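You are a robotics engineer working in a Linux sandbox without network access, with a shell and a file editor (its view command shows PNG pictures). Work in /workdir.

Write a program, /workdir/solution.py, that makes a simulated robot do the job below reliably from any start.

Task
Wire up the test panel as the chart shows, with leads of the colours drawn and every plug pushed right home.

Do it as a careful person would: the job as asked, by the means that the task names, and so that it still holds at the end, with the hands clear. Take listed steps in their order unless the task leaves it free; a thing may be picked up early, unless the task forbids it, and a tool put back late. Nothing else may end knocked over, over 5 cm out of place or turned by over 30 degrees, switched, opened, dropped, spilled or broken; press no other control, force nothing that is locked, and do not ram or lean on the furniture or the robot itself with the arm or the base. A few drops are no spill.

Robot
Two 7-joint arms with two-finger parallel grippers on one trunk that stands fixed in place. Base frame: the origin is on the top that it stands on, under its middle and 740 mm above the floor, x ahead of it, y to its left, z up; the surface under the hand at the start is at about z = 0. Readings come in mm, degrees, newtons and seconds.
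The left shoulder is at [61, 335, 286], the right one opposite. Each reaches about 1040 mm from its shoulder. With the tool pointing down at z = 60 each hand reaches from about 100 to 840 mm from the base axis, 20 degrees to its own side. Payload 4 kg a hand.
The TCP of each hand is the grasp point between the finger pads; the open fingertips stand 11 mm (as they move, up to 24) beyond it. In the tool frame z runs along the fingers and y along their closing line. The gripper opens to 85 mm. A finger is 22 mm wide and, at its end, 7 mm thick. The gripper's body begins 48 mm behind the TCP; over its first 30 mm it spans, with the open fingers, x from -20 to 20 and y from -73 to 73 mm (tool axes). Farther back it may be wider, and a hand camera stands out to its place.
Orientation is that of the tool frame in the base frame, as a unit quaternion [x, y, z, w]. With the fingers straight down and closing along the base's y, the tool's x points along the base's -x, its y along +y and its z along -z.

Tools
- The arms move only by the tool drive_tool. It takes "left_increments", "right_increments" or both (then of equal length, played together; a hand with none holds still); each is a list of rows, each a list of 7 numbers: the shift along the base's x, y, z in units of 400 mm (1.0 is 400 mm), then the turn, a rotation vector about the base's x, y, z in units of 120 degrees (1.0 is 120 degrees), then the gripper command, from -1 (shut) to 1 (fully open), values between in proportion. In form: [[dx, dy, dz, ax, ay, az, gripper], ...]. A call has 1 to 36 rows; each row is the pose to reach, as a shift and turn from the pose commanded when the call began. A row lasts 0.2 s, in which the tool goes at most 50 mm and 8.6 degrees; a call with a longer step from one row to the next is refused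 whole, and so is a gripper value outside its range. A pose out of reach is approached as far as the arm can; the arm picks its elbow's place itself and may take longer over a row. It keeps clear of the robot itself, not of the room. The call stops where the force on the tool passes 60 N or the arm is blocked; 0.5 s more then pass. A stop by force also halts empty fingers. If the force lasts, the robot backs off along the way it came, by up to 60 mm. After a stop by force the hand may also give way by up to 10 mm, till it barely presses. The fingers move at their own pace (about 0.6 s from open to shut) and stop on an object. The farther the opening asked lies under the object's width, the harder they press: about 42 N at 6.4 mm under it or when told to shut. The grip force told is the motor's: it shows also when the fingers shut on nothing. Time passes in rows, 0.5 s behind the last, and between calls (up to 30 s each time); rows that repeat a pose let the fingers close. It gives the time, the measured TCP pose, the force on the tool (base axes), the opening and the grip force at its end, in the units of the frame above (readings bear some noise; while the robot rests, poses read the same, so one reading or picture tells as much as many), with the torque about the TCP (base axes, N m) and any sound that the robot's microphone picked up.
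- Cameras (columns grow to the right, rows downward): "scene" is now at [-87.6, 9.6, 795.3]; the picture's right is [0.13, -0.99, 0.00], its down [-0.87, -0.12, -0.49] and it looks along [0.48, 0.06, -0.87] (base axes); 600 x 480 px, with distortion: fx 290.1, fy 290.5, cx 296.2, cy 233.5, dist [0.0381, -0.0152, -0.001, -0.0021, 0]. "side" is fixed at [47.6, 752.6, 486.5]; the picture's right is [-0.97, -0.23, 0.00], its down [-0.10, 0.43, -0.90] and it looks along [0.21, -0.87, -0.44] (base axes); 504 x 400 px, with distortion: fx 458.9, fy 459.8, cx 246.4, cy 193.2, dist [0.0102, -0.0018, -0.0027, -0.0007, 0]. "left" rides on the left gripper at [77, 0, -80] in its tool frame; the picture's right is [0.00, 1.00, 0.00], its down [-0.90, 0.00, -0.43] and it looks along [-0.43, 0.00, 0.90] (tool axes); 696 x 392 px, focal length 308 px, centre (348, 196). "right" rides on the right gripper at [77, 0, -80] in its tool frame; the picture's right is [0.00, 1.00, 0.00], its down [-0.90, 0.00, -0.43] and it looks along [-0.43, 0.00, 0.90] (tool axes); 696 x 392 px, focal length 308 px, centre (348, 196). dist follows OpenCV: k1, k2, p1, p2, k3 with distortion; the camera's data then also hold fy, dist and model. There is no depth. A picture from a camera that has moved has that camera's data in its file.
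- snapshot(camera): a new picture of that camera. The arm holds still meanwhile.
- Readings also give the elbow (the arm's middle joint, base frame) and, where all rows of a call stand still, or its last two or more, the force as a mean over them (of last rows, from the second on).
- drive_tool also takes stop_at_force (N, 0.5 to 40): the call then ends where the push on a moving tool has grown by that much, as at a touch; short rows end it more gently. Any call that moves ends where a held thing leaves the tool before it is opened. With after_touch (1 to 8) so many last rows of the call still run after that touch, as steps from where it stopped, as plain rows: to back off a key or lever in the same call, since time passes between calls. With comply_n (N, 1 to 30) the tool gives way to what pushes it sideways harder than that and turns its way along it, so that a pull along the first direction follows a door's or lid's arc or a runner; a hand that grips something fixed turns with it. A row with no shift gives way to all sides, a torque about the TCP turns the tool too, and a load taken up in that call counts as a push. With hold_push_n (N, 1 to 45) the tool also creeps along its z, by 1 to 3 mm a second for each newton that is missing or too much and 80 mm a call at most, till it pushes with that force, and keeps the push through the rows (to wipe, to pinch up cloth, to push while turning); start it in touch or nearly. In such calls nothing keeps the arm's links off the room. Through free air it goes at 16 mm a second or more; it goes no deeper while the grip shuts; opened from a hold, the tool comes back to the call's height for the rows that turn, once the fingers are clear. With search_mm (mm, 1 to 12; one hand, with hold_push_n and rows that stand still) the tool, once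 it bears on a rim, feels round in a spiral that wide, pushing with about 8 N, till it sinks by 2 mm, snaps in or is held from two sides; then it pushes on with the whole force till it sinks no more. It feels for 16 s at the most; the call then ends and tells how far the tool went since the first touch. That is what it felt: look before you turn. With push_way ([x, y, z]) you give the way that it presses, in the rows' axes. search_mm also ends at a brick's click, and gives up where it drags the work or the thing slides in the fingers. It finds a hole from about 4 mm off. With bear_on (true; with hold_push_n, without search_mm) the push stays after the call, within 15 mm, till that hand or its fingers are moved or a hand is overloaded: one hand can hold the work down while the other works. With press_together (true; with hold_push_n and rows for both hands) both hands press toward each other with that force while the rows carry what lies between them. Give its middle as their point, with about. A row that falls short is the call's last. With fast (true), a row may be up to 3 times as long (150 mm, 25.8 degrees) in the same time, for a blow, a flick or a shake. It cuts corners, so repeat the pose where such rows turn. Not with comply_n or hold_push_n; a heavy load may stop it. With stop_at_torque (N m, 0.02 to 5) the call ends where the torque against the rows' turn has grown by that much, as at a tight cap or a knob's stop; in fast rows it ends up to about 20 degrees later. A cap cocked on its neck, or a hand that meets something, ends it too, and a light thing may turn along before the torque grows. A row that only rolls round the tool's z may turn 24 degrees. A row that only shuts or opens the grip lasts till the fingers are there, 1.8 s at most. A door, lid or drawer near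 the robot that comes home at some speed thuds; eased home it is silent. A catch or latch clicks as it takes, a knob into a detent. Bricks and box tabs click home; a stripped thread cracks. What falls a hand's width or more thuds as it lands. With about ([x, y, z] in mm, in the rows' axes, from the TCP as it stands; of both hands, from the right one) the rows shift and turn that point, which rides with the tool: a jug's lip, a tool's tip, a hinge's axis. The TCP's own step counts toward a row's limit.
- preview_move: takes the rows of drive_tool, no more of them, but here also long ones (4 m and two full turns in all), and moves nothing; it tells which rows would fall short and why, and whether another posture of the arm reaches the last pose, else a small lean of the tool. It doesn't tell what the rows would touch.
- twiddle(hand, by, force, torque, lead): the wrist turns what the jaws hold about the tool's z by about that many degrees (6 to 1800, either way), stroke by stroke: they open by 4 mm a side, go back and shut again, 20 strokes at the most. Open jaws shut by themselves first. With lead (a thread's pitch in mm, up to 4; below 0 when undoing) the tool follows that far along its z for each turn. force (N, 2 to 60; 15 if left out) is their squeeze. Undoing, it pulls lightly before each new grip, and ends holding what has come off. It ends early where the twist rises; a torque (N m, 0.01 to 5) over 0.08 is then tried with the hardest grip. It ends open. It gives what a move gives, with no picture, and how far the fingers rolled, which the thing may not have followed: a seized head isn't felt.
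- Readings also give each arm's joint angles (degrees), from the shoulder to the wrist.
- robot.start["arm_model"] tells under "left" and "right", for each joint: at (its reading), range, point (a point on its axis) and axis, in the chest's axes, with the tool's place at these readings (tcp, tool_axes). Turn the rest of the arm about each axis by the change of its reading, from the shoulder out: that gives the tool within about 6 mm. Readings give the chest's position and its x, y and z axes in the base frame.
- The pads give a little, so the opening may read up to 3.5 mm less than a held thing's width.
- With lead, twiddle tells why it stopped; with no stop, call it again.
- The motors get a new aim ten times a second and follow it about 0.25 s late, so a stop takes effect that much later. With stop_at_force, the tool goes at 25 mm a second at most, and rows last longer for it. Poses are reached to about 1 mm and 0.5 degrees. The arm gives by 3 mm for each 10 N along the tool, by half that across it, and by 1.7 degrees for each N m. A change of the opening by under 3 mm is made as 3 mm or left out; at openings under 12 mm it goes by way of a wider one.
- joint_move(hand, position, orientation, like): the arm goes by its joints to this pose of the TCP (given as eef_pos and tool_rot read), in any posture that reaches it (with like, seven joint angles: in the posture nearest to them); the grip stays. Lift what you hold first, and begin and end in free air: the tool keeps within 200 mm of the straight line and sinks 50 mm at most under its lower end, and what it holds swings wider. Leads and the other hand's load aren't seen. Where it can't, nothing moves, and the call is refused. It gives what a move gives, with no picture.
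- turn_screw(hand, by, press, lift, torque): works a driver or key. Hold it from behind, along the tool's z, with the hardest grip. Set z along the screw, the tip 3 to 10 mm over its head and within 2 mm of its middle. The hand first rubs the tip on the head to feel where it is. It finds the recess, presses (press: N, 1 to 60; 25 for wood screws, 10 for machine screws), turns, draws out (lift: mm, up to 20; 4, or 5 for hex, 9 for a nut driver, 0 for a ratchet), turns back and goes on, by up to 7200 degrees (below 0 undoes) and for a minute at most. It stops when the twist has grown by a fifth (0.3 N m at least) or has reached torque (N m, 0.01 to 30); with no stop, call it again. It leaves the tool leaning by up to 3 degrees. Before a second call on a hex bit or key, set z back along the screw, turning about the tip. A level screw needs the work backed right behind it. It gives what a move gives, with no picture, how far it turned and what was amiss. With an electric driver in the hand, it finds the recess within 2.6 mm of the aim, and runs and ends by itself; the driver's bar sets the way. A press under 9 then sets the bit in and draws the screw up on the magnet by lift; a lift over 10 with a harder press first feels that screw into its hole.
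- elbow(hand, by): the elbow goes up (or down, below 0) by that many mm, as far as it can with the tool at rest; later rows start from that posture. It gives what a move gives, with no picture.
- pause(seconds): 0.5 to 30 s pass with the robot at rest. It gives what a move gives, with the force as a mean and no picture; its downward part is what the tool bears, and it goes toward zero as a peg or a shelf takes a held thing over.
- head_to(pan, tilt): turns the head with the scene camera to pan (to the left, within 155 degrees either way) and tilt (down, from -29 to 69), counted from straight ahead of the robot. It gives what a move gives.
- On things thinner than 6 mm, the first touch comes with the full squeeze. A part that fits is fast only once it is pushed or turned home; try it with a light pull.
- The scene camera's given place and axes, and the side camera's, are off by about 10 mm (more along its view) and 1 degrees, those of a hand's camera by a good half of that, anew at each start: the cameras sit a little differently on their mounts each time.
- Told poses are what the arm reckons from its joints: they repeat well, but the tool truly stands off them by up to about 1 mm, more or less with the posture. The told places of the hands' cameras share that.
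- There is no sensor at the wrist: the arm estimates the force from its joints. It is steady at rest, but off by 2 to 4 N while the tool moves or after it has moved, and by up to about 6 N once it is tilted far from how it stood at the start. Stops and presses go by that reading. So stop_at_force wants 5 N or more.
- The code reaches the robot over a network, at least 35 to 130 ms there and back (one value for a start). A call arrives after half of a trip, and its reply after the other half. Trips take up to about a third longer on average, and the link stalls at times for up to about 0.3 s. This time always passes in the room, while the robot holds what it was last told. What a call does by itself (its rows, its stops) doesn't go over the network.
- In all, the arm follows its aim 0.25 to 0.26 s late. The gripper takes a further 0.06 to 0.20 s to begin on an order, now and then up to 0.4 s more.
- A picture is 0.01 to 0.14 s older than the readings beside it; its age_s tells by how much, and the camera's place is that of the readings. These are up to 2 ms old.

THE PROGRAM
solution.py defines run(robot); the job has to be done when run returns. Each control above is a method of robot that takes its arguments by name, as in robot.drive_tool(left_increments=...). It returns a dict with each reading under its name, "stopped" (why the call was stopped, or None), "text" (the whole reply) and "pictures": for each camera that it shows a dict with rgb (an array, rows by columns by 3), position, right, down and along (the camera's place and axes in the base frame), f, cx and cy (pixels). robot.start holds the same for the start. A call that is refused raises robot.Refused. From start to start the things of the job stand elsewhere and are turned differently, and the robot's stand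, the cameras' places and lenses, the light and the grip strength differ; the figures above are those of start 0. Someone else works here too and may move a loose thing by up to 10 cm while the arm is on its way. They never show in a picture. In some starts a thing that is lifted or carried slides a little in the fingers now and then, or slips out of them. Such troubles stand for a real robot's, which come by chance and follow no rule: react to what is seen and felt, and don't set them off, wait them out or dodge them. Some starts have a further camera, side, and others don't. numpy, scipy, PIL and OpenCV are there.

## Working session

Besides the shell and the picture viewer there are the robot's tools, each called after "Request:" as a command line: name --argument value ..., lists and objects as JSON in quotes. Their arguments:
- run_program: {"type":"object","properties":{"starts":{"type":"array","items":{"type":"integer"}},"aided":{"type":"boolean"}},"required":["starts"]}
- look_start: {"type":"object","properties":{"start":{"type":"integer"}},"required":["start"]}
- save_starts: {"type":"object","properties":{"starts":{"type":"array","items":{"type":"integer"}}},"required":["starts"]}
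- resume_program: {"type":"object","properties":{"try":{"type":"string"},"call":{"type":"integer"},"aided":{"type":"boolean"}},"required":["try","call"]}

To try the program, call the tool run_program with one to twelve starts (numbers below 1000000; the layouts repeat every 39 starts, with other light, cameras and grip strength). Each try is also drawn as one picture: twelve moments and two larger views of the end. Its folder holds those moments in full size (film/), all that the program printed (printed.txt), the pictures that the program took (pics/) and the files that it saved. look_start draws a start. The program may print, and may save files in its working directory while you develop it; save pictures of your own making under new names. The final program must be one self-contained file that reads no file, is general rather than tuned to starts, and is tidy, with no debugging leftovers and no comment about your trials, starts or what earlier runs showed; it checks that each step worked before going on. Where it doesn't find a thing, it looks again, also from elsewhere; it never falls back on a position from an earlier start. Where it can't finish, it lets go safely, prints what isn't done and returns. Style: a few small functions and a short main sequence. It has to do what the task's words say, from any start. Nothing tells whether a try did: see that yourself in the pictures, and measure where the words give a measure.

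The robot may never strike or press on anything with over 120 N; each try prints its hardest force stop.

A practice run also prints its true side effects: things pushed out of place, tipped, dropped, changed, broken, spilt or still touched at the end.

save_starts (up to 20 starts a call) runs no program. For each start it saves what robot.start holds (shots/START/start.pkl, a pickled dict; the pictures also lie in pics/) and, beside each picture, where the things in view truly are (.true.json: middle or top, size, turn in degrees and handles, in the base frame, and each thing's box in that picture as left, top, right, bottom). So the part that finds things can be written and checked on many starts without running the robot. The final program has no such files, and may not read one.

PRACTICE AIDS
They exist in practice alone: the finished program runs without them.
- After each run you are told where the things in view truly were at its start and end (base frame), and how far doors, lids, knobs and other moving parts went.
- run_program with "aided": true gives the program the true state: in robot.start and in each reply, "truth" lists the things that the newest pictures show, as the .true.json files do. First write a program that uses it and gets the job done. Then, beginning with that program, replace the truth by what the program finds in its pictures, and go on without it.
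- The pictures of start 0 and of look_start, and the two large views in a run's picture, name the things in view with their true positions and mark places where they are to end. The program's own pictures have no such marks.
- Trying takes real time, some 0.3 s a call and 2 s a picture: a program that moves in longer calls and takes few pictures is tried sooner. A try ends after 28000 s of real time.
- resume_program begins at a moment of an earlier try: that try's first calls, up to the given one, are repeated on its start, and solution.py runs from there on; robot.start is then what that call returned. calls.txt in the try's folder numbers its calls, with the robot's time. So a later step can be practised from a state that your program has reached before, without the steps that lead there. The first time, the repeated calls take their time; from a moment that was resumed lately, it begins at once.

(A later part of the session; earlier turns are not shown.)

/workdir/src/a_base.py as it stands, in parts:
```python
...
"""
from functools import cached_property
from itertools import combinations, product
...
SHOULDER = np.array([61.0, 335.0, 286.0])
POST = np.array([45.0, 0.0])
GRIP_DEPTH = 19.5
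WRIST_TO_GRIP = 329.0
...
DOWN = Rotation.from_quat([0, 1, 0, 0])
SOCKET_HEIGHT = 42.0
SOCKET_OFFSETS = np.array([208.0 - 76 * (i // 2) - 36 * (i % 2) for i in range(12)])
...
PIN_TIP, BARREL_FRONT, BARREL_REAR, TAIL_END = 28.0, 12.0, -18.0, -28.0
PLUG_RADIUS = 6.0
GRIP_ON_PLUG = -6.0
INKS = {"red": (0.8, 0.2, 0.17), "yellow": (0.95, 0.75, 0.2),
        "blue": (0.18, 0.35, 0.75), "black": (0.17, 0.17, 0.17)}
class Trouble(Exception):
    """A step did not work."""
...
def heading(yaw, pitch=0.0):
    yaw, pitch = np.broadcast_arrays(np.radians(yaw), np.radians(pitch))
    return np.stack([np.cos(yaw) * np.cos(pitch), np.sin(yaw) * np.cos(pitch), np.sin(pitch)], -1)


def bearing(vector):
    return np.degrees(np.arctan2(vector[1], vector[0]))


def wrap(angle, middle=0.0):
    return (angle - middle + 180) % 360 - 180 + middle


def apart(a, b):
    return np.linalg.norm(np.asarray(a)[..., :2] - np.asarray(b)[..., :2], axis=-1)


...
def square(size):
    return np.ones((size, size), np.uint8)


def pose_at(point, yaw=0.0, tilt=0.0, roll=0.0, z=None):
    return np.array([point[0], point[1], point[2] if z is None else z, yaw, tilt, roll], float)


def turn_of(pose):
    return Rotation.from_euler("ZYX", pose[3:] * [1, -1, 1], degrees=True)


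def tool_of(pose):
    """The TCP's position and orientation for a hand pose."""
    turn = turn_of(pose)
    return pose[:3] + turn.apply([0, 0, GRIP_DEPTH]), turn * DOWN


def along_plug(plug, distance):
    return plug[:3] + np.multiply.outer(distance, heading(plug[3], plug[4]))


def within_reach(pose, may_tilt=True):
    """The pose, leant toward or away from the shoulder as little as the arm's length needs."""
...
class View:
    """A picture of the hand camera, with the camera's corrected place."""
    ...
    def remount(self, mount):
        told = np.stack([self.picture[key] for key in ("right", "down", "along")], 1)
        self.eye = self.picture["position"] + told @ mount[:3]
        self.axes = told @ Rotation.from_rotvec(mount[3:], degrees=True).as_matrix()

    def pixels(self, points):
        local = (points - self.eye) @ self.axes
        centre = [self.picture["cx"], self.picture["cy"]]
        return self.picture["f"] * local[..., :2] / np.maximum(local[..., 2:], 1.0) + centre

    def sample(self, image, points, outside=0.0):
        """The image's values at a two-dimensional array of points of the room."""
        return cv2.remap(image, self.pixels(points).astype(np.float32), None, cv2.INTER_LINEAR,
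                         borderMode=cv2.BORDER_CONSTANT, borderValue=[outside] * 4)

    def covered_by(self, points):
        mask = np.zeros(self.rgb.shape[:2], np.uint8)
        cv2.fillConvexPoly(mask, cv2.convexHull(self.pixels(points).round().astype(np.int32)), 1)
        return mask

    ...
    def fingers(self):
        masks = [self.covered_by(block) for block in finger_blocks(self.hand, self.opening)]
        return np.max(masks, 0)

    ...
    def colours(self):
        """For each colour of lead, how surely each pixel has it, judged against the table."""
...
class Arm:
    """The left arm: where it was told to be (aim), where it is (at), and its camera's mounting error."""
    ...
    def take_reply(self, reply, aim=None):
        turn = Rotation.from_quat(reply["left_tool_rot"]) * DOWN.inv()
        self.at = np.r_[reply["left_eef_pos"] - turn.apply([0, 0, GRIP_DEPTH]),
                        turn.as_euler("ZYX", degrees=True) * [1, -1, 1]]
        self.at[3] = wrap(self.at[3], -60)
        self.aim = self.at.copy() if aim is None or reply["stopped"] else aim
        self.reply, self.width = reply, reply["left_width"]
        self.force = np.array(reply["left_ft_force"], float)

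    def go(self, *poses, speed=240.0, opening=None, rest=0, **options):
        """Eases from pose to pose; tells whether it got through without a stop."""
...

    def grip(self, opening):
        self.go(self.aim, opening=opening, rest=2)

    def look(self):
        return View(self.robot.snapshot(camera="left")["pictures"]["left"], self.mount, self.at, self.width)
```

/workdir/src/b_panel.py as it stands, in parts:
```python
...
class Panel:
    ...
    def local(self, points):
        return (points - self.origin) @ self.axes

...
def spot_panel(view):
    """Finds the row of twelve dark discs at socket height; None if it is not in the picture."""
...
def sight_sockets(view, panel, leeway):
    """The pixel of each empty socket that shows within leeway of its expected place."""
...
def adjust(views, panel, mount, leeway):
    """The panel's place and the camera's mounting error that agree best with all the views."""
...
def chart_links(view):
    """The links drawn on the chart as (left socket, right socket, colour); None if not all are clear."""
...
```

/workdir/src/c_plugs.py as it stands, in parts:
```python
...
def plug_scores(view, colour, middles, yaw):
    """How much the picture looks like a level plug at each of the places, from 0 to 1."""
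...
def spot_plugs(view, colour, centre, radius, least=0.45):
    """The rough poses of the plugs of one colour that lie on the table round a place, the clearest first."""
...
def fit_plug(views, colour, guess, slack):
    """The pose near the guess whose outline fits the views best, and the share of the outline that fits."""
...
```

View /workdir/v/m.png

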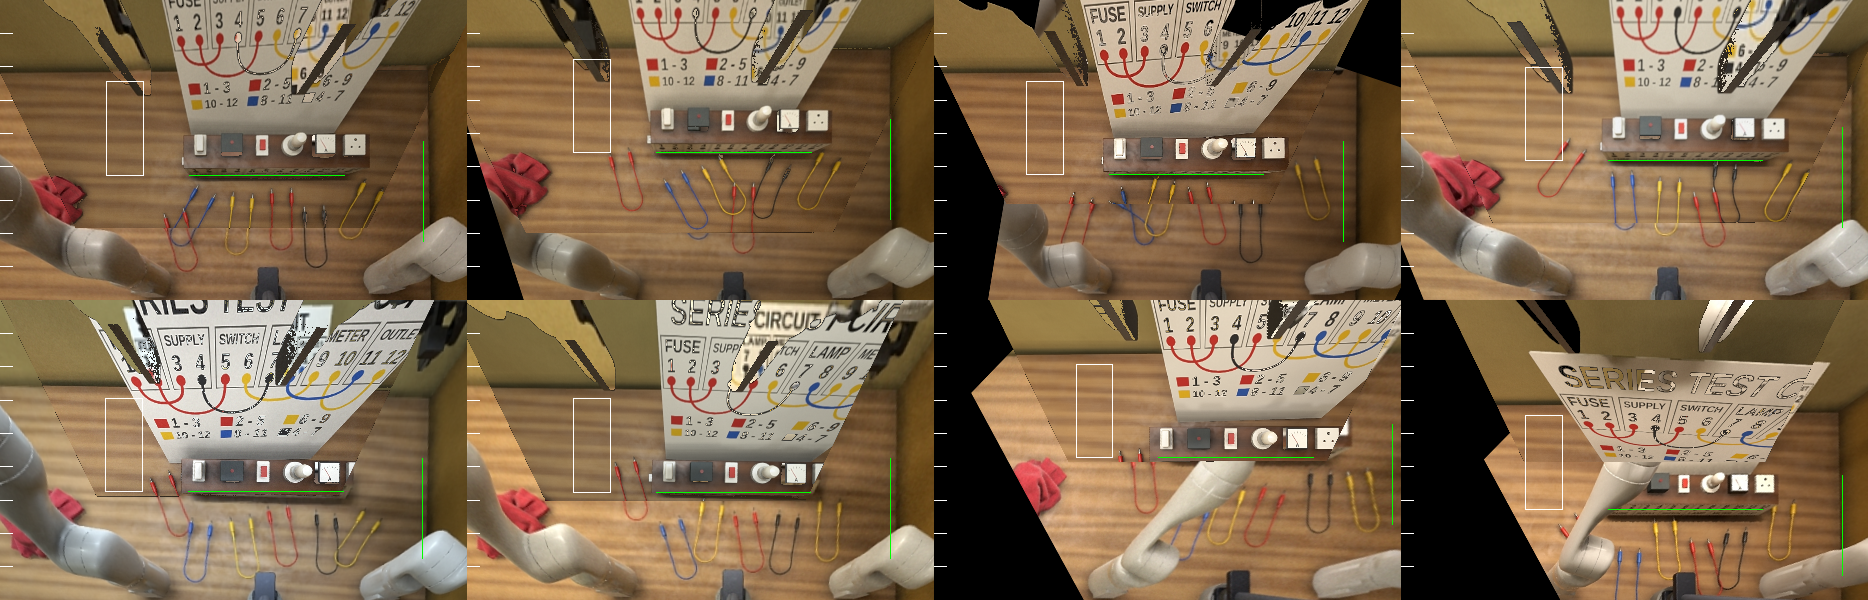

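```bash
cd /workdir && python - <<'E'
s=open('/workdir/src/a_base.py').read()
s=s.replace("POST = np.array([45.0, 0.0])\n","")
s=s.replace('''    def pixels(self, points):''','''    def from_hand(self):
        """The same view in the hand's own frame."""
        back = turn_of(self.hand).inv()
        place = {key: back.apply(self.picture[key]) for key in ("right", "down", "along")}
        place["position"] = back.apply(self.picture["position"] - self.hand[:3])
        return View({**self.picture, **place}, self.mount, np.zeros(6), self.opening)

    def pixels(self, points):''')
s=s.replace('''        self.eye = self.picture["position"] + told @ mount[:3]
''','''        self.mount, self.eye = mount, self.picture["position"] + told @ mount[:3]
''')
s=s.replace('''        self.aim = self.at.copy() if aim is None or reply["stopped"] else aim
        self.reply, self.width = reply, reply["left_width"]
        self.force = np.array(reply["left_ft_force"], float)
''','''        self.reply, self.width = reply, reply["left_width"]
        self.force = np.array(reply["left_ft_force"], float)
        self.aim = self.at.copy() if aim is None or reply["stopped"] else aim
''')
s=s.replace('''    def grip(self, opening):''','''    def settle(self, pose, tolerance):
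        """Goes to a pose near by in free air and takes out what is left of the error."""
        for _ in range(3):
            if np.abs(self.at - pose).max() > tolerance:
                self.aim = self.at.copy()
                self.go(pose, speed=60, rest=1)

    def grip(self, opening):''')
open('/workdir/src/a_base.py','w').write(s)
E
cat > src/d_bench.py <<'E'
# ---------------------------------------------------------------- the bench

PANEL_BLOCKS = [((0, -232, 0), (80, 232, 72)), ((16, -215, 0), (65, 215, 125)), ((95, -295, 0), (330, 295, 275))]
WALL_BLOCK = ((-600, -900, 0), (600, -480, 900))
ROBOT_BLOCKS = [((-60, -35, 0), (100, 35, 78)), ((-120, -25, 0), (22, 25, 900)),
                ((8, 282, 0), (114, 388, 340)), ((8, -388, 0), (114, -282, 900))]


def hand_points(opening):
    """Points all over the hand and its camera, from the grip point (ahead, left, up)."""
    half, heights = opening / 2, np.r_[-4:100:8, 100:260:16]
    wide = np.interp(heights, [-4, 20, 36, 44, 85, 120, 140], [half + 7, half + 12, half + 14, half + 27, 66, 66, 46])
    ahead = np.interp(heights, [28, 36, 68, 92, 100], [11, 14, 20, 20, 42])
    behind = np.interp(heights, [28, 36, 68, 76, 140, 210, 225], [11, 14, 20, 102, 102, 85, 46])
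    return np.concatenate([np.c_[share * (ahead + behind) - behind, side * wide, heights]
                           for share, side in product(np.linspace(0, 1, 4), np.linspace(-1, 1, 7))
                           if share > 0.5 or abs(side) < 0.7])


def distance_to(blocks, points):
    low, high = np.array(blocks, float).transpose(1, 0, 2)[:, :, None]
    beyond = np.maximum(low - points, points - high)
    return (np.linalg.norm(np.maximum(beyond, 0), axis=2) + np.minimum(beyond.max(2), 0)).min()


class Bench:
    """The arm among the things on the table; knows which sockets are filled, and with what."""

    def __init__(self, arm, panel):
        self.arm, self.panel, self.seated, self.failures = arm, panel, {}, []

    def clearance(self, pose, opening):
        points = pose[:3] + turn_of(pose).apply(hand_points(opening))
        plugs = [((-32, y - 5, 37), (0, y + 5, 47)) for y in SOCKET_OFFSETS[list(self.seated)]]
        return min(distance_to(PANEL_BLOCKS + [WALL_BLOCK] + plugs, self.panel.local(points)),
                   distance_to(ROBOT_BLOCKS, points))

    def above(self, pose, opening):
        """The lowest pose in reach, at or over the given one, in which the hand stands free."""
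        poses = [within_reach(pose + [0, 0, rise, 0, 0, 0]) for rise in range(0, 130, 10)]
        return max(poses, key=lambda raised: min(self.clearance(raised, opening), 8))

    def travel(self, goal, opening=None, floor=70, speed=240.0):
        """Goes up as far as needed, across and down."""
        arm = self.arm
        width = max(arm.width, opening or 0)

        def route(height):
            return [within_reach(pose_at(pose, *pose[3:], z=max(pose[2], height))) for pose in (arm.aim, goal)]

        def room(height):
            return min(10, *(self.clearance(pose, width) for pose in np.linspace(*route(height), 16)))

        up, over = route(max(range(floor, floor + 130, 20), key=room))
        if not (arm.go(up, speed=speed) and arm.go(over, goal, opening=opening, speed=speed, rest=1)):
            raise Trouble(f"the arm was stopped on its way: {arm.reply['stopped']}")
        arm.settle(goal, 2.5)

    def look_from(self, pose, opening=85.0):
        self.travel(self.above(pose, opening), opening)
        return self.arm.look()

    def overview(self, x, y, height=270, yaw=0.0):
        """A picture from high over a place in the panel's frame."""
        place = self.panel.point(x, y, height) + 20 * heading(yaw)
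        return self.look_from(pose_at([max(place[0], 200), *place[1:]], yaw, -15))

    def open_table(self, view, points):
        """Whether the view shows table at the points: no panel, chart, robot or finger."""
        corners = [self.panel.point(*np.transpose(list(product(*zip(*block))))) for block in PANEL_BLOCKS[:2]]
        hidden = np.max([view.covered_by(block) for block in corners] + [view.fingers], 0)
        x, y, _ = np.moveaxis(self.panel.local(points), -1, 0)
        table = (y > -490) & (x < np.where(y > 300, 290, 110)) & (points[..., 0] > 40)
        return table & (view.sample(hidden, points, 1) == 0)


class Survey:
    """What the views so far show of the leads: their loose plugs, and a map of each colour."""

    def __init__(self, bench):
        self.bench, self.plugs = bench, {colour: [] for colour in INKS}
        self.grid = bench.panel.point(np.arange(-400.0, 300, 2)[:, None], np.arange(-500.0, 700, 2), PLUG_RADIUS)
        self.maps = {colour: np.zeros(self.grid.shape[:2], np.uint8) for colour in INKS}

    def add(self, view):
        bench = self.bench
        table = bench.open_table(view, self.grid)
        seated = [view.on_table(bench.panel.point(-15, SOCKET_OFFSETS[index], SOCKET_HEIGHT)) for index in bench.seated]
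        for colour, plugs in self.plugs.items():
            self.maps[colour] |= table & (view.sample(view.colours[colour], self.grid) > 0.5)
            for plug in spot_plugs(view, colour, view.hand, 450):
                known = any(apart(plug, other) < 13 for other in plugs + seated)
                if not known and bench.open_table(view, plug[None, None, :3]).all():
                    plugs.append(plug)
        return self

    def lead_at(self, colour, place):
        """Where on the map the lead lies that passes nearest to a place."""
        _, pieces = cv2.connectedComponents(cv2.dilate(self.maps[colour], square(7)))
        nearest = np.where(pieces > 0, apart(self.grid, place), np.inf).argmin()
        return (pieces > 0) & (pieces == pieces.flat[nearest])

    def clutter(self, colour, plug):
        """Points on all leads but the one with this plug."""
        others = [found & ~self.lead_at(colour, plug) if other == colour else found
                  for other, found in self.maps.items()]
        return self.grid[np.any(others, 0)][::3]


E
cat > src/e_handle.py <<'E'
# ---------------------------------------------------------------- handling plugs

HANG_HEIGHT, TOUCH_HEIGHT, HANG_BEHIND = 350.0, 285.0, 100.0
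STAND_OFF = 14.0
Grasp = namedtuple("Grasp", "cost pose opening true")
Held = namedtuple("Held", "colour plug true")


def grasp_on(bench, plug, twist=0, tilt=0):
    """A grasp on a lying plug's barrel; it is true if the plug can be put into a socket from it."""
    height = plug[2] + 0.8 + 10 * abs(np.sin(np.radians(tilt)))
    pose = pose_at(along_plug(plug, GRIP_ON_PLUG), wrap(plug[3] + twist, -80), tilt, z=height)
    skew = abs(wrap(2 * twist)) / 2
    opening, true = 24 + 0.5 * skew, twist == 0 and abs(tilt) <= 8
    strain = abs(within_reach(pose) - pose).max() + max(abs(pose[3] + 80) - 150, 0)
    cost = abs(tilt) + 0.4 * skew + 0.1 * abs(twist) + 25 * (not true) + 40 * strain
    return Grasp(cost + 15 * max(5 - bench.clearance(pose, opening), 0), pose, opening, true)


def best_grasp(bench, plug):
    plain = grasp_on(bench, plug)
    twists = [flip + skew for flip in (0, 180) for skew in (0, -20, 20, -40, 40)]
    others = (grasp_on(bench, plug, *way) for way in product(twists, (0, 4, -4, 8, -8, 15, -15, 22, -22, 30)))
    return plain if plain.cost == 0 else min(others, key=lambda grasp: grasp.cost)


def effort(bench, plug):
    """How awkward a plug is to pick up, counting the failures at its place."""
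    return best_grasp(bench, plug).cost + 80 * sum(apart(plug, place) < 15 for place in bench.failures)


def roomiest(bench, plugs, wish, clutter, room):
    """Of the poses that a plug might be laid in, one near the wish that is clear of leads and easy to get at."""
    def cost(plug):
        nearest = apart(clutter[:, None], along_plug(plug, [-40, -15, 10, 28])).min(initial=room)
        grasp = min((grasp_on(bench, plug, tilt=tilt) for tilt in (0, 8)), key=lambda option: option.cost)
        tight = max(room - 15 - bench.clearance(grasp.pose, grasp.opening), 0)
        return 0.2 * apart(plug, wish) + 1.5 * (room - nearest) + 2 * grasp.cost + tight

    return min(plugs, key=cost)


def look_closely(bench, colour, rough):
    """The exact pose of the plug that lies about there."""
    for _ in range(3):
        view = bench.look_from(pose_at(rough, best_grasp(bench, rough).pose[3], z=70), 50.0)
        plugs = [plug for plug in spot_plugs(view, colour, rough, 60, 0.35) if apart(plug, rough) < 28]
        if not plugs:
            break
        found = min(plugs, key=lambda plug: apart(plug, rough))
        turned = np.r_[along_plug(found, -6), found[3] + 180, 0]
        fits = [fit_plug([view], colour, guess, (8, 8, 0.7, 15, 2)) for guess in (found, turned)]
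        plug, quality = max(fits, key=lambda fit: fit[1])
        if quality > 0.55 and abs(wrap(plug[3] - rough[3])) < 40:
            return plug
        rough = plug
    raise Trouble(f"no {colour} plug lies where one seemed to be")


def pick_up(bench, colour, rough):
    """Takes the plug by its barrel and finds how it sits in the hand."""
    arm = bench.arm
    bench.failures.append(rough)
    plug = look_closely(bench, colour, rough)
    plug[2] = max(plug[2], PLUG_RADIUS)
    grasp = best_grasp(bench, plug)
    if bench.clearance(grasp.pose, grasp.opening) < -3:
        raise Trouble(f"the hand cannot get at a {colour} plug")
    bench.travel(grasp.pose + [0, 0, 20, 0, 0, 0], grasp.opening, floor=50)
    seen, quality = fit_plug([arm.look()], colour, plug, (4, 4, 0.5, 8, 3))
    if quality < 0.4 or apart(seen, plug) > 4:
        raise Trouble(f"the {colour} plug has moved")
    if not arm.go(grasp.pose, speed=40, stop_at_force=12):
        arm.go(arm.at + [0, 0, 1.5, 0, 0, 0])
    arm.grip(0)
    if not 10 < arm.width < 13 or arm.at[2] > grasp.pose[2] + 3.5:
        raise Trouble(f"the fingers did not close on the {colour} plug")
    bench.failures.pop()
    back = turn_of(arm.at).inv()
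    ahead, _, up = back.apply(seen[:3] - arm.at[:3])
    backward = abs(wrap(plug[3] - arm.at[3])) > 90
    held = Held(colour, np.r_[ahead, 0, up, 180 * backward, arm.at[4] if backward else -arm.at[4]], grasp.true)
    return in_hand(arm.look(), held, (3, 1, 0.4, 0.5, 2)) if grasp.true else held


def in_hand(view, held, slack):
    """The held plug as the picture shows it between the fingers."""
    plug, quality = fit_plug([view.from_hand()], held.colour, held.plug, slack)
    return held._replace(plug=plug) if quality > 0.2 else held._replace(true=False)


def pose_holding(held, plug):
    """The hand's pose that puts the held plug level at a place."""
    pose = pose_at(plug, plug[3], -held.plug[4] * np.cos(np.radians(held.plug[3])))
    for _ in range(2):
        pose[3] = wrap(pose[3] + plug[3] - bearing(turn_of(pose).apply(heading(*held.plug[3:]))), -80)
        pose[:3] = plug[:3] - turn_of(pose).apply(held.plug[:3])
        pose = within_reach(pose, may_tilt=False)
    pose[:3] = plug[:3] - turn_of(pose).apply(held.plug[:3])
    return pose


def carry(arm, *poses, speed=160.0):
    if not arm.go(*map(within_reach, poses), speed=speed, rest=3) or arm.width < 6:
        raise Trouble(f"a plug was not brought to its place: {arm.reply['stopped']}")


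def trail_lead(bench, landing, yaw, toward):
    """Lifts the held lead off the table, stands its free plug on the landing and draws the cord out."""
    arm, panel = bench.arm, bench.panel
    backward = 180 * (abs(toward[3] - panel.yaw) > 90)
    over = landing + HANG_BEHIND * heading(yaw)
    route = [pose_at(arm.aim, *arm.aim[3:], z=150), panel.pose(10, panel.local(arm.aim[:3])[1], HANG_HEIGHT, -backward)]
    if panel.local(over)[0] > 10:
        route.append(panel.pose(10, panel.local(over)[1], HANG_HEIGHT, -backward))
    carry(arm, *route, pose_at(over, yaw - backward, z=HANG_HEIGHT))
    carry(arm, pose_at(over, yaw - backward, z=TOUCH_HEIGHT),
          pose_at(toward, (yaw - backward + toward[3]) / 2, z=150), speed=110)


def lay_down(bench, held, plug):
    arm, pose = bench.arm, pose_holding(held, plug)
    bench.travel(pose + [0, 0, 14, 0, 0, 0], speed=140)
    arm.go(pose + [0, 0, 1, 0, 0, 0], speed=40, stop_at_force=10)
    arm.grip(24)


# ---------------------------------------------------------------- plugging in

def plug_before(panel, socket, gap):
    """The pose of a plug in line with the socket, its barrel that far from the panel."""
    return np.r_[panel.point(-BARREL_FRONT - gap, SOCKET_OFFSETS[socket], SOCKET_HEIGHT), panel.yaw, 0]


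def socket_shift(view, panel, socket):
    """How far from their known places the socket and those near it show in this view."""
    seen = {index: pixel for index, pixel in sight_sockets(view, panel, 3.5).items() if abs(index - socket) <= 3}
    shifts = []
    for index, pixel in seen.items():
        there, left, up = view.pixels(panel.socket(index) + np.vstack([np.zeros(3), panel.axes.T[1:]]))
        shifts.append(panel.axes[:, 1:] @ np.linalg.solve(np.c_[left - there, up - there], pixel - there))
    return np.median(shifts, 0) if shifts else np.zeros(3)


def push_home(arm, way):
    """Pushes on until the plug snaps in or the push is hard; tells whether it snapped."""
    snapped = False
    for _ in range(12):
        moved = arm.go(arm.aim + np.r_[3.5 * way, 0, 0, 0], speed=20)
        if snapped or not moved or -arm.force @ way > 45:
            break
        snapped = "snap" in arm.reply["text"]
    snapped = snapped or "snap" in arm.reply["text"]
    arm.go(arm.aim + np.r_[((arm.at - arm.aim)[:3] @ way + 1) * way, 0, 0, 0], speed=40)
    arm.grip(24)
    return snapped


def enter_socket(bench, held, socket):
    """Feels the held plug's pin into the socket; gives whether it is in, and how the plug now sits."""
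    arm, panel, pin = bench.arm, bench.panel, PIN_TIP - BARREL_FRONT
    target, way = plug_before(panel, socket, pin + STAND_OFF), heading(panel.yaw)
    bench.travel(pose_holding(held, target), speed=140)
    for rise in (0.3, 2.3, -1.7, 4.3):
        view = arm.look()
        held = after_slip(view, held)
        if not held.true or abs(held.plug[4]) > 12:
            break
        start = pose_holding(held, target + np.r_[socket_shift(view, panel, socket) + [0, 0, rise], 0, 0])
        arm.settle(start + np.r_[(STAND_OFF - 6) * way, 0, 0, 0], 0.8)
        arm.go(arm.aim + np.r_[13 * way, 0, 0, 0], speed=15, stop_at_force=10)
        if (arm.at - start)[:3] @ way > STAND_OFF + 3.5:
            return True, held
        arm.go(start, speed=60, rest=1)
    return False, held


def after_slip(view, held):
    """The held plug, with its new pose if it has slid in the fingers."""
    if view.opening < 6:
        raise Trouble(f"the {held.colour} plug slipped out of the fingers")
    now = in_hand(view, held, (3, 1, 2, 0.5, 6))
    slid = np.abs(now.plug - held.plug) > [1.5, 1, 1.2, 2, 2.5]
    return now if slid.any() or not now.true else held


def seat_gap(bench, colour, socket):
    """How far the plug in the socket stands out of its seat; None if there is none."""
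    panel = bench.panel
    view = bench.look_from(panel.pose(-42, SOCKET_OFFSETS[socket], 66), 36.0)
    places = np.array([plug_before(panel, socket, gap) for gap in range(-2, 16)])
    scores = plug_scores(view, colour, places[:, :3], panel.yaw)
    plug, quality = fit_plug([view], colour, places[scores.argmax()], (4, 1, 0.3, 1, 0.5))
    return -BARREL_FRONT - panel.local(plug[:3])[0] if quality > 0.5 and scores.max() > 0.2 else None


def seat_plug(bench, colour, socket, snapped=False):
    """Looks at the plug in the socket and pushes it again until it is home; tells whether it is."""
    arm = bench.arm
    for _ in range(4):
        gap = seat_gap(bench, colour, socket)
        if gap is None or gap < (2.5 if snapped else -3):
            return gap is not None
        pose = pose_holding(Held(colour, np.r_[9.0, 0, 0, 0, 0], True), plug_before(bench.panel, socket, gap))
        arm.go(pose + [0, 0, 22, 0, 0, 0], opening=24)
        arm.go(pose, speed=40, stop_at_force=10)
        arm.grip(0)
        push_home(arm, heading(bench.panel.yaw))
        snapped = True
    return False


def plug_in(bench, held, socket, clutter):
    """Puts the held plug into the socket; one that sits badly in the fingers is laid down and taken anew."""
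    panel, offset = bench.panel, SOCKET_OFFSETS[socket]
    for _ in range(4):
        if held.true:
            entered, held = enter_socket(bench, held, socket)
            if entered:
                break
        spots = [np.r_[panel.point(x, offset + y, PLUG_RADIUS), panel.yaw, 0]
                 for x, y in product(range(-170, -50, 16), range(-96, 33, 8))]
        spot = roomiest(bench, spots, panel.point(-75, offset, 0), clutter, 22)
        lay_down(bench, held, spot)
        held = pick_up(bench, held.colour, spot)
    else:
        raise Trouble(f"the {held.colour} plug does not go into socket {socket + 1}")
    if not seat_plug(bench, held.colour, socket, push_home(bench.arm, heading(panel.yaw))):
        raise Trouble(f"the {held.colour} plug is not home in socket {socket + 1}")
    bench.seated[socket] = held.colour


E
cat > src/f_task.py <<'E'
# ---------------------------------------------------------------- the job

RIGHT_ARM_UP = [45, 4, -20, 8, 0, 10, 140]
LEFT_ARM_READY = [0, 25, -70, 80, -160, -90, -70]
PARKING_FROM = 385


def get_ready(robot, arm):
    """Stands the right arm up out of the way and gives the left wrist room to turn."""
    model = robot.start["arm_model"]["right"]
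    place, turn = np.array(model["tcp"]), Rotation.from_matrix(np.transpose(model["tool_axes"]))
    for axis, point, was, angle in reversed(list(zip(model["axis"], model["point"], model["at"], RIGHT_ARM_UP))):
        joint = Rotation.from_rotvec(np.multiply(axis, angle - was), degrees=True)
        place, turn = joint.apply(place - point) + point, joint * turn
    robot.joint_move(hand="right", position=(place + robot.start["chest position"]).tolist(),
                     orientation=turn.as_quat().tolist(), like=RIGHT_ARM_UP)
    take_posture(arm)


def take_posture(arm):
    ready = pose_at([290, 60, 370])
    arm.go(within_reach(pose_at(arm.aim, *arm.aim[3:], z=max(arm.aim[2], 320))), ready)
    place, turn = tool_of(ready)
    arm.take_reply(arm.robot.joint_move(hand="left", position=place.tolist(),
                                        orientation=turn.as_quat().tolist(), like=LEFT_ARM_READY))


def find_panel(arm):
    """Finds the panel, then measures it and the camera's mounting error from close by."""
    for x, y, yaw in [(270, 0, 0), (230, -100, 0), (230, 100, 0), (300, -150, -15), (300, 150, 15)]:
        arm.go(pose_at([x, y, 225], yaw, 25), rest=1)
        views = [arm.look()]
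        if panel := spot_panel(views[0]):
            break
    else:
        raise Trouble("the panel is not to be seen")
    bench = Bench(arm, panel)
    for stations in ([(-70, 100, 150, -25, 15), (-70, -100, 150, 25, 15)],
                     [(-65, -140, 70, 0, 0), (-60, -40, 60, -25, 0), (-60, 0, 70, 0, 25), (-65, 90, 60, 25, 0)]):
        views += [bench.look_from(bench.panel.pose(*station)) for station in stations]
        bench.panel, arm.mount = adjust(views, bench.panel, arm.mount, 12)
    bench.panel, arm.mount = adjust(views, bench.panel, arm.mount, 3)
    return bench


def read_chart(bench):
    for x, y, z, tilt in [(-10, 0, 300, 40), (-10, 70, 320, 45), (-10, -70, 320, 45), (-70, 0, 280, 50)]:
        if links := chart_links(bench.look_from(bench.panel.pose(x, y, z, tilt=tilt))):
            return links
    raise Trouble("the chart cannot be read")


def park(bench, survey, colour, plug):
    """Lays a lead that is in the way on the free table beside the panel."""
    panel = bench.panel
    clutter = survey.add(bench.overview(40, PARKING_FROM, 300)).clutter(colour, plug)
    lanes = [panel.point(np.arange(-40, 230, 10), y, 0) for y in range(PARKING_FROM, PARKING_FROM + 91, 10)]
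    lane = max(lanes, key=lambda line: apart(clutter[:, None], line).min(0, initial=70).mean().round(-1))
    spot = np.r_[lane[-4, :2], PLUG_RADIUS, panel.yaw, 0]
    held = pick_up(bench, colour, plug)
    trail_lead(bench, lane[0], panel.yaw, pose_holding(held, spot))
    lay_down(bench, held, spot)


def clear_span(bench, first, second, colour):
    """Parks the loose leads of other colours that the link's cord would cover; gives the survey after that."""
    left, right = SOCKET_OFFSETS[first] + 30, SOCKET_OFFSETS[second] - 90
    for _ in range(8):
        survey = Survey(bench).add(bench.overview(-120, (left + right) / 2))
        in_way = [(other, plug) for other, plugs in survey.plugs.items() if other != colour for plug in plugs
                  if max(right, -190) < bench.panel.local(plug[:3])[1] < left]
        if not in_way:
            break
        other, plug = max(in_way, key=lambda found: found[1][1])
        ends = [end for end in survey.plugs[other] if apart(end, plug) < 100]
        park(bench, survey, other, min(ends, key=lambda end: effort(bench, end)))
    return survey


def search(bench, survey, wanted, stations):
    """Looks from one station after another until the survey holds plugs that are wanted."""
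    for station in stations:
        if wanted():
            break
        survey.add(bench.overview(*station))
    if not wanted():
        raise Trouble("a plug that is needed is not to be found")
    return wanted()


def plug_first_end(bench, first, second, colour):
    """Plugs a lead in and leaves its other plug on free table; gives that place and the colour's other plugs."""
    panel, offset = bench.panel, SOCKET_OFFSETS[first]
    survey = clear_span(bench, first, second, colour)
    stations = [(70, PARKING_FROM + 30, 300)] + [(-90, y, 190) for y in (-300, -100, 100, 300, 480)]
    plugs = search(bench, survey, lambda: survey.plugs[colour], stations)
    places = panel.local(np.array(plugs)[:, :3])
    plug = plugs[np.argmin([effort(bench, end) - 0.2 * y + 250 * (y > PARKING_FROM - 15 or x > 80)
                            for end, (x, y, _) in zip(plugs, places)])]
    clutter, before = survey.clutter(colour, plug), panel.point(-50, offset, 0)
    spots = [np.r_[place, bearing(place - before), 0] for x, y in product(range(-190, -70, 15), range(-200, -60, 15))
             if 130 < apart(place := panel.point(x, offset + y, PLUG_RADIUS), before) < 205]
    landing = roomiest(bench, spots, panel.point(-115, offset - 175, 0), clutter, 45)
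    held = pick_up(bench, colour, plug)
    trail_lead(bench, along_plug(landing, PIN_TIP), min(wrap(landing[3] + 180), 50),
               pose_holding(held, plug_before(panel, first, 30)))
    plug_in(bench, held, first, clutter)
    return landing, plugs


def plug_second_end(bench, first, second, colour, landing, earlier):
    """Plugs in the free end of the lead that hangs from the first socket."""
    survey, (x, y, _) = Survey(bench), bench.panel.local(landing[:3])

    def doubt(plug):
        lead = survey.grid[survey.lead_at(colour, bench.panel.point(-50, SOCKET_OFFSETS[first], 0))]
        unmoved = any(apart(plug, other) < 10 and abs(wrap(plug[3] - other[3])) < 25 for other in earlier)
        return apart(plug, landing) + 150 * (apart(lead, plug).min(initial=99) > 10) + 200 * unmoved

    stations = [(-120, y + 50, 230), (x, y, 150, -30), (-90, SOCKET_OFFSETS[first], 150, 20), (-200, y, 270)]
    plugs = search(bench, survey, lambda: [plug for plug in survey.plugs[colour] if doubt(plug) < 350], stations)
    plug = min(plugs, key=doubt)
    plug_in(bench, pick_up(bench, colour, plug), second, survey.clutter(colour, plug))


def let_go(bench):
    """Sets down whatever is in the fingers and lifts the hand clear."""
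    arm = bench.arm
    if arm.opening == 0 and arm.width > 2 and arm.at[2] > 20:
        _, y, _ = bench.panel.local(arm.at[:3])
        bench.travel(bench.above(bench.panel.pose(-90, y, 16), 24), speed=140)
    arm.grip(max(arm.opening, 24))
    arm.go(within_reach(pose_at(arm.aim, *arm.aim[3:], z=max(arm.aim[2], 160))), speed=120)


def persist(step, bench, *details):
    """Does a step; after trouble lets go, looks anew and begins it again."""
    for tries_left in reversed(range(7)):
        try:
            return step(bench, *details)
        except Trouble:
            let_go(bench)
            take_posture(bench.arm)
            if not tries_left:
                raise


def wire(bench, first, second, colour):
    try:
        landing, earlier = persist(plug_first_end, bench, first, second, colour)
        persist(plug_second_end, bench, first, second, colour, landing, earlier)
    except Trouble as trouble:
        print(f"Not done: the {colour} lead from {first + 1} to {second + 1}; {trouble}.")


def run(robot):
    arm = Arm(robot)
    try:
        get_ready(robot, arm)
        bench = find_panel(arm)
        for link in read_chart(bench):
            wire(bench, *link)
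        for socket, colour in sorted(bench.seated.items(), reverse=True):
            if not seat_plug(bench, colour, socket, snapped=True):
                print(f"Not done: the {colour} plug is not home in socket {socket + 1}.")
    except (Trouble, robot.Refused) as trouble:
        print(f"Not done: the wiring is unfinished; {trouble}.")
    arm.grip(max(arm.opening, 24))
    arm.go(within_reach(pose_at(arm.aim, *arm.aim[3:], z=max(arm.aim[2], 300))))
E
python - <<'E'
s=open('/workdir/src/a_base.py').read()
s=s.replace("from functools import cached_property","from collections import namedtuple\nfrom functools import cached_property")
s=s.replace('''    def sample(self, image''','''    def on_table(self, point):
        """The place at a lying plug's height that is seen behind the point."""
        return self.eye + (point - self.eye) * (self.eye[2] - PLUG_RADIUS) / (self.eye[2] - point[2])

    def sample(self, image''')
open('/workdir/src/a_base.py','w').write(s)
E
cat > src/z_debug.py <<'E'


# ---- dev logging
import json as _json, time as _time, traceback as _tb
_S = dict(n=0, t=0, d=0, log=None)
def _f(x):
    if isinstance(x, (Held, Grasp)): return '(' + ' '.join(_f(y) for y in x) + ')'
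    if isinstance(x, np.ndarray): return '[' + ' '.join('%.1f' % v for v in x) + ']' if x.ndim == 1 and len(x) < 9 else '#'
    if isinstance(x, (list, tuple)): return '(' + ' '.join(_f(y) for y in x) + ')' if len(x) < 8 else '#'
    if isinstance(x, (float, np.floating)): return '%.2f' % x
    if isinstance(x, Panel): return 'P' + _f(np.r_[x.origin[:2], x.yaw])
    if isinstance(x, View): return 'v%s' % x.picture.get('n')
    if isinstance(x, (Bench, Arm, Survey)) or callable(x): return ''
    return str(x)
def _log(*a):
    with open('log.txt', 'a') as f: f.write('%d %.0fs %s%s\n' % (_S['n'], _S['t'], ' ' * _S['d'], ' '.join(map(_f, a))))
def _wrap(name):
    fn = globals()[name]
    def w(*a, **k):
        n = _S['n']
        if name in _OUTER: _log('>' + name, *a)
        _S['d'] += 1
        try: r = fn(*a, **k)
        except Exception as e:
            _S['d'] -= 1
            if not hasattr(e, 'seen'):
                e.seen = 1; _log('!!', name, repr(e)); print('!', _S['n'], name, str(e)[:90])
            raise
        _S['d'] -= 1
        if name not in _OUTER or r is not None: _log('=' + name, *([] if name in _OUTER else a), '->', r)
        return r
    globals()[name] = w
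_OUTER = 'park plug_first_end plug_second_end pick_up trail_lead lay_down enter_socket let_go'.split()
for _n in _OUTER + 'adjust chart_links fit_plug roomiest socket_shift push_home seat_gap'.split(): _wrap(_n)
_look = Arm.look
def _look2(self):
    v = _look(self); v.picture['n'] = _S['n']
    with open('views.txt', 'a') as f: f.write(_json.dumps([_S['n'], v.hand.tolist(), v.opening, list(self.mount)]) + '\n')
    return v
Arm.look = _look2
_add = Survey.add
def _add2(self, view):
    _add(self, view); _log('survey', view, *[c[:3] + _f(np.r_[self.bench.panel.local(p[:3])[:2], p[3]]).replace('.0', '') for c in self.plugs for p in self.plugs[c]])
    return self
Survey.add = _add2
class _Proxy:
    def __init__(s, r): s.r = r; s.start = r.start; s.Refused = r.Refused
    def __getattr__(s, name):
        def call(**k):
            r = getattr(s.r, name)(**k); _S['n'] += 1
            if 'left_eef_pos' in r:
                _S['t'] = r['t']; turn = Rotation.from_quat(r['left_tool_rot']) * DOWN.inv()
                extra = [l for l in r['text'].split('\n') if not l.startswith(('t:', 'left_', 'right_', 'chest', 'head pan', 'stops so')) and 'joints allow' not in l]
                with open('moves.txt', 'a') as f:
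                    f.write(' '.join(map(_f, [_S['n'], '%.0fs' % r['t'], np.r_[r['left_eef_pos'] - turn.apply([0, 0, GRIP_DEPTH]), turn.as_euler('ZYX', degrees=True) * [1, -1, 1]], 'F', np.array(r['left_ft_force']), 'w', r['left_width'], 'q', *np.round(r['left_joint angles']).astype(int), *extra])) + '\n')
                if r['stopped']: _log('STOP', r['stopped'], np.array(r['left_ft_force']))
            return r
        return call
_run = run
def run(robot):
    t = _time.process_time()
    try: _run(_Proxy(robot))
    except Exception: _log(_tb.format_exc()); print(_tb.format_exc()[-700:])
    print('end', _S['n'], _S['t'], round(_time.process_time() - t))
E
cat > mk.sh <<'E'
cd /workdir; if [ "$1" = final ]; then cat src/[a-y]_*.py > solution.py; else cat src/[a-z]_*.py > solution.py; fi; python -c "import solution"
E
sh mk.sh
```

```text
(no output)
```

Request:
run_program --starts '[0]'

```text
start 0: the program ran to its end; ended at 707 s after 478 calls; force stops 0; side effects: none; picture: runs/009_start0/film.png
truly, at the start (base frame, mm): red patch lead middle [149.0, 247.0, 4.0]; red banana plug middle [235.0, 303.0, 6.0], turned -73.0 degrees; red banana plug middle [252.0, 246.0, 6.0], turned -75.0 degrees; red patch lead middle [209.0, -42.0, 3.0]; red banana plug middle [307.0, -11.0, 6.0], turned -89.0 degrees; red banana plug middle [308.0, -69.0, 6.0], turned -89.0 degrees; yellow patch lead middle [235.0, -260.0, 3.0]; yellow banana plug middle [337.0, -278.0, 6.0], turned -116.0 degrees; yellow banana plug middle [311.0, -330.0, 6.0], turned -116.0 degrees; yellow patch lead middle [197.0, 87.0, 3.0]; yellow banana plug middle [298.0, 106.0, 6.0], turned -96.0 degrees; yellow banana plug middle [292.0, 49.0, 6.0], turned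 -96.0 degrees; blue patch lead middle [223.0, 242.0, 3.0]; blue banana plug middle [323.0, 220.0, 6.0], turned -120.0 degrees; blue banana plug middle [295.0, 169.0, 6.0], turned -119.0 degrees; black patch lead middle [155.0, -143.0, 3.0]
truly, at the end (base frame, mm): red patch lead middle [278.0, 175.0, 21.0]; red banana plug middle [363.0, 132.0, 42.0], turned -90.0 degrees; red banana plug middle [363.0, 208.0, 42.0], turned -90.0 degrees; red patch lead middle [271.0, 113.0, 21.0]; red banana plug middle [363.0, 172.0, 42.0], turned -90.0 degrees; red banana plug middle [363.0, 56.0, 42.0], turned -90.0 degrees; yellow patch lead middle [271.0, -39.0, 21.0]; yellow banana plug middle [363.0, 20.0, 42.0], turned -90.0 degrees; yellow banana plug middle [363.0, -96.0, 42.0], turned -90.0 degrees; yellow patch lead middle [269.0, -164.0, 30.0]; yellow banana plug middle [363.0, -208.0, 42.0], turned 90.0 degrees; yellow banana plug middle [363.0, -132.0, 42.0], turned 90.0 degrees; blue patch lead middle [271.0, -110.0, 21.0]; blue banana plug middle [363.0, -56.0, 42.0], turned -90.0 degrees; blue banana plug middle [363.0, -172.0, 42.0], turned -90.0 degrees; black patch lead middle [270.0, 38.0, 21.0]
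end 478 706.8 43
```

```bash
cd /workdir; ls runs/009_start0; grep -v "fit_plug" runs/009_start0/log.txt | cut -c1-200 | head -90
```

```text
calls.txt
film
film.png
log.txt
moves.txt
pics
printed.txt
solution.py
views.txt
11 31s =adjust (v5 v8 v11) P[375.0 0.0 0.0] [0.0 0.0 0.0 0.0 0.0 0.0] 12 -> (P[375.1 -0.4 0.2] [-1.1 -0.5 -2.1 -0.0 0.1 0.2])
23 46s =adjust (v5 v8 v11 v14 v17 v20 v23) P[375.1 -0.4 0.2] [-1.1 -0.5 -2.1 -0.0 0.1 0.2] 12 -> (P[375.1 0.2 0.0] [0.2 -1.1 -2.0 -0.1 -0.0 0.3])
23 46s =adjust (v5 v8 v11 v14 v17 v20 v23) P[375.1 0.2 0.0] [0.2 -1.1 -2.0 -0.1 -0.0 0.3] 3 -> (P[375.1 0.1 0.0] [0.1 -1.1 -2.0 -0.1 -0.0 0.3])
26 51s =chart_links v26 -> ((0 2 red) (1 4 red) (3 6 black) (5 8 yellow) (7 10 blue) (9 11 yellow))
26 51s >plug_first_end  0 2 red
29 55s  survey v29 red[-68.4 -11.4 0] red[-68.4 -69.9 0] red[-140.3 302.1 18] red[-123.8 246.6 18] red[-63.7 570.5 -162] red[-32.1 579.5 12] yel[-77.3 105.6 -6] yel[-84.9 48.6 -6] yel[-40 -277 -24] bl
29 55s  >park   blue [323.2 219.7 6.0 -30.0 0.0]
32 60s   survey v32 red[-68.4 -11.4 0] red[-68.4 -69.9 0] red[-140.3 302.1 18] red[-123.8 246.6 18] red[-63.7 570.5 -162] red[-32.1 579.5 12] red[-61.8 556.9 -42] red[-151.7 777.5 90] yel[-77.3 105.6 
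32 60s   >pick_up  blue [323.2 219.7 6.0 -30.0 0.0]
41 72s   =pick_up -> (blue [6.4 -0.2 -1.6 0.1 1.2] True)
41 72s   >trail_lead  [334.9 465.1 0.0] 0.02 [558.5 465.4 7.7 -0.0 -1.2 0.0]
43 84s   >lay_down  (blue [6.4 -0.2 -1.6 0.1 1.2] True) [564.9 465.2 6.0 0.0 0.0]
50 96s  survey v50 red[-69 -11.2 0] red[-67.5 -69.7 0] red[-34.4 248.3 48] red[-140.9 306.9 84] red[-62.8 570.8 -162] red[-112.3 563.4 -168] yel[-78 105.8 -6] yel[-39.1 -276.7 -24] yel[-84 48.8 -6] bl
50 96s  >park   yellow [297.1 105.9 6.0 -6.0 0.0]
53 101s   survey v53 red[-69 -11.2 0] red[-67.5 -69.7 0] red[-34.4 248.3 48] red[-140.9 306.9 84] red[-62.8 570.8 -162] red[-112.3 563.4 -168] red[-60.2 555.2 -42] red[-148.6 780.3 84] yel[-78 105.8 -
53 101s   >pick_up  yellow [297.1 105.9 6.0 -6.0 0.0]
62 113s   =pick_up -> (yellow [6.0 -0.2 -1.3 0.1 0.4] True)
62 113s   >trail_lead  [334.9 385.1 0.0] 0.02 [559.0 385.4 7.3 -0.0 -0.4 0.0]
65 127s   >lay_down  (yellow [6.0 -0.2 -1.3 0.1 0.4] True) [564.9 385.2 6.0 0.0 0.0]
72 139s  survey v72 red[-69.1 -11.3 0] red[-67.6 -69.8 0] red[-34.5 248.2 48] red[-140.9 305.3 84] red[-31.3 582.7 12] red[-64.3 572.2 -156] red[-113.8 563.2 -162] yel[-39.2 -276.8 -24] yel[-4.4 387.7
72 139s  =roomiest  # [260.1 33.1 0.0] # 45 -> [260.1 68.1 6.0 -114.9 0.0]
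72 139s  >pick_up  red [340.5 248.3 6.0 48.0 0.0]
80 150s  =pick_up -> (red [4.8 0.0 -2.1 0.0 -3.8] False)
80 150s  >trail_lead  [248.3 42.7 6.0] 50 [328.1 208.1 43.7 0.0 3.8 0.0]
82 162s  =roomiest  # [300.0 208.1 0.0] # 22 -> [301.0 208.1 6.0 0.0 0.0]
82 162s  >lay_down  (red [4.8 0.0 -2.1 0.0 -3.8] False) [301.0 208.1 6.0 0.0 0.0]
86 168s  >pick_up  red [301.0 208.1 6.0 0.0 0.0]
95 177s  =pick_up -> (red [6.8 -0.3 -1.5 0.6 -4.8] True)
95 177s  >enter_socket  (red [6.8 -0.3 -1.5 0.6 -4.8] True) 0
98 180s   =socket_shift v98 P[375.1 0.1 0.0] 0 -> [0.0 0.0 0.0]
100 184s  =enter_socket -> (True (red [6.6 -0.2 -0.1 0.4 -6.2] True))
108 193s  =push_home  [1.0 0.0 0.0] -> True
111 196s  =seat_gap  red 0 -> -1.75
111 196s =plug_first_end -> ([260.1 68.1 6.0 -114.9 0.0] ([306.0 -11.2 6.0 0.0 0.0] [307.5 -69.7 6.0 0.0 0.0] [340.5 248.3 6.0 48.0 0.0] [234.0 305.3 6.0 84.0 0.0] [343.5 582.8 6.0 12.0 0.0] [310.5 57
111 196s >plug_second_end  0 2 red [260.1 68.1 6.0 -114.9 0.0] ([306.0 -11.2 6.0 0.0 0.0] [307.5 -69.7 6.0 0.0 0.0] [340.5 248.3 6.0 48.0 0.0] [234.0 305.3 6.0 84.0 0.0] [343.5 582.8 6.0 12.0 0.0] [31
114 199s  survey v114 red[-68.5 -11.1 0] red[-67.1 -69.6 0] red[-110.5 119.5 -96] yel[-5.4 387.9 -162] yel[-40.1 -276.6 -24] blu[-3.8 453.9 -120] bla[-121.1 -164 6] bla[-125.6 -105.5 6]
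114 199s  >pick_up  red [264.6 119.5 6.0 -96.0 0.0]
123 212s  =pick_up -> (red [5.8 -0.3 -1.4 -0.1 1.0] True)
123 212s  >enter_socket  (red [5.8 -0.3 -1.4 -0.1 1.0] True) 2
126 219s   =socket_shift v126 P[375.1 0.1 0.0] 2 -> [0.0 -0.0 -0.2]
128 222s  =enter_socket -> (True (red [4.7 -0.1 -0.1 -0.0 -1.7] True))
135 230s  =push_home  [1.0 0.0 0.0] -> True
138 233s  =seat_gap  red 2 -> -1.65
138 233s >plug_first_end  1 4 red
141 237s  survey v141 red[-68.8 -11.7 0] red[-67.3 -70.2 0] yel[-64.4 -329.7 -24] yel[-38.9 -277.2 -24] yel[-5.6 387.3 -162] blu[-4.1 453.3 -120] bla[-127.3 -107.6 6] bla[-122.9 -164.6 6]
141 237s  =roomiest  # [260.1 -2.9 0.0] # 45 -> [260.1 2.1 6.0 -110.9 0.0]
141 237s  >pick_up  red [306.3 -11.6 6.0 0.0 0.0]
150 247s  =pick_up -> (red [5.9 -0.4 -0.9 0.2 1.1] True)
150 247s  >trail_lead  [250.1 -24.1 6.0] 50 [327.2 172.5 43.0 -0.1 -1.1 0.0]
152 259s  >enter_socket  (red [5.9 -0.4 -0.9 0.2 1.1] True) 1
155 262s   =socket_shift v155 P[375.1 0.1 0.0] 1 -> [0.0 -0.0 -0.2]
157 266s  =enter_socket -> (True (red [5.9 -0.4 -0.9 0.2 1.1] True))
165 275s  =push_home  [1.0 0.0 0.0] -> True
168 277s  =seat_gap  red 1 -> -1.47
168 277s =plug_first_end -> ([260.1 2.1 6.0 -110.9 0.0] ([306.3 -11.6 6.0 0.0 0.0] [307.8 -70.1 6.0 0.0 0.0]))
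168 277s >plug_second_end  1 4 red [260.1 2.1 6.0 -110.9 0.0] ([306.3 -11.6 6.0 0.0 0.0] [307.8 -70.1 6.0 0.0 0.0])
171 280s  survey v171 red[-92.7 17.7 -54] yel[-65.8 -328.8 -24] yel[-37.3 -277.9 -24] yel[-5.5 388.1 -162] bla[-125.7 -106.8 6] bla[-122.7 -165.3 6]
171 280s  >pick_up  red [282.4 17.8 6.0 -54.0 0.0]
180 292s  =pick_up -> (red [5.5 -0.1 -0.5 -0.2 1.3] True)
180 292s  >enter_socket  (red [5.5 -0.1 -0.5 -0.2 1.3] True) 4
183 297s   =socket_shift v183 P[375.1 0.1 0.0] 4 -> [0.0 -0.2 -0.2]
185 301s  =enter_socket -> (True (red [5.5 -0.1 -0.5 -0.2 1.3] True))
192 308s  =push_home  [1.0 0.0 0.0] -> True
195 311s  =seat_gap  red 4 -> -2.06
195 311s >plug_first_end  3 6 black
198 314s  survey v198 red[-125.1 161.3 -162] yel[-63.8 -329.2 -24] yel[-38.3 -276.7 -24] yel[-5 387.8 -162] bla[-123.7 -107.2 6] bla[-120.8 -164.2 6]
198 314s  =roomiest  # [260.1 -78.9 0.0] # 45 -> [260.1 -73.9 6.0 -110.9 0.0]
198 314s  >pick_up  black [251.4 -107.1 6.0 6.0 0.0]
207 326s  =pick_up -> (black [5.9 -0.1 -0.7 -0.6 1.7] True)
207 326s  >trail_lead  [250.1 -100.1 6.0] 50 [327.2 96.1 42.9 0.6 -1.7 0.0]
209 337s  >enter_socket  (black [5.9 -0.1 -0.7 -0.6 1.7] True) 3
212 341s   =socket_shift v212 P[375.1 0.1 0.0] 3 -> [-0.0 0.3 0.2]
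214 344s  =enter_socket -> (True (black [5.9 -0.1 -0.7 -0.6 1.7] True))
221 352s  =push_home  [1.0 0.0 0.0] -> True
224 354s  =seat_gap  black 3 -> -2.58
224 354s =plug_first_end -> ([260.1 -73.9 6.0 -110.9 0.0] ([251.4 -107.1 6.0 6.0 0.0] [254.4 -164.1 6.0 6.0 0.0]))
224 354s >plug_second_end  3 6 black [260.1 -73.9 6.0 -110.9 0.0] ([251.4 -107.1 6.0 6.0 0.0] [254.4 -164.1 6.0 6.0 0.0])
227 358s  survey v227 red[-126.6 161.3 -162] yel[-63.8 -329.2 -24] yel[-38.2 -276.7 -24] bla[-92.2 -62.2 -54]
227 358s  >pick_up  black [283.0 -62.1 6.0 -54.0 0.0]
236 369s  =pick_up -> (black [5.0 -0.2 -0.7 -0.1 0.9] True)
236 369s  >enter_socket  (black [5.0 -0.2 -0.7 -0.1 0.9] True) 6
239 374s   =socket_shift v239 P[375.1 0.1 0.0] 6 -> [0.0 -0.2 -0.2]
242 379s   STOP stopped in row 7 (left hand): the force on the tool changed by as much as was asked; the commanded pose now lies on the row's line, as far along as the tool got [-0.6 1.2 0.0]
244 380s   =socket_shift v244 P[375.1 0.1 0.0] 6 -> [-0.0 0.0 -0.5]
246 384s  =enter_socket -> (True (black [5.0 -0.2 -0.7 -0.1 0.9] True))
253 391s  =push_home  [1.0 0.0 0.0] -> True
256 394s  =seat_gap  black 6 -> -2.73
256 394s >plug_first_end  5 8 yellow
259 397s  survey v259 red[-124 162.3 -156] yel[-65.7 -328.2 -24] yel[-38.7 -277.2 -24]
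259 397s  =roomiest  # [260.2 -154.9 0.0] # 45 -> [260.2 -149.9 6.0 -110.9 0.0]
```

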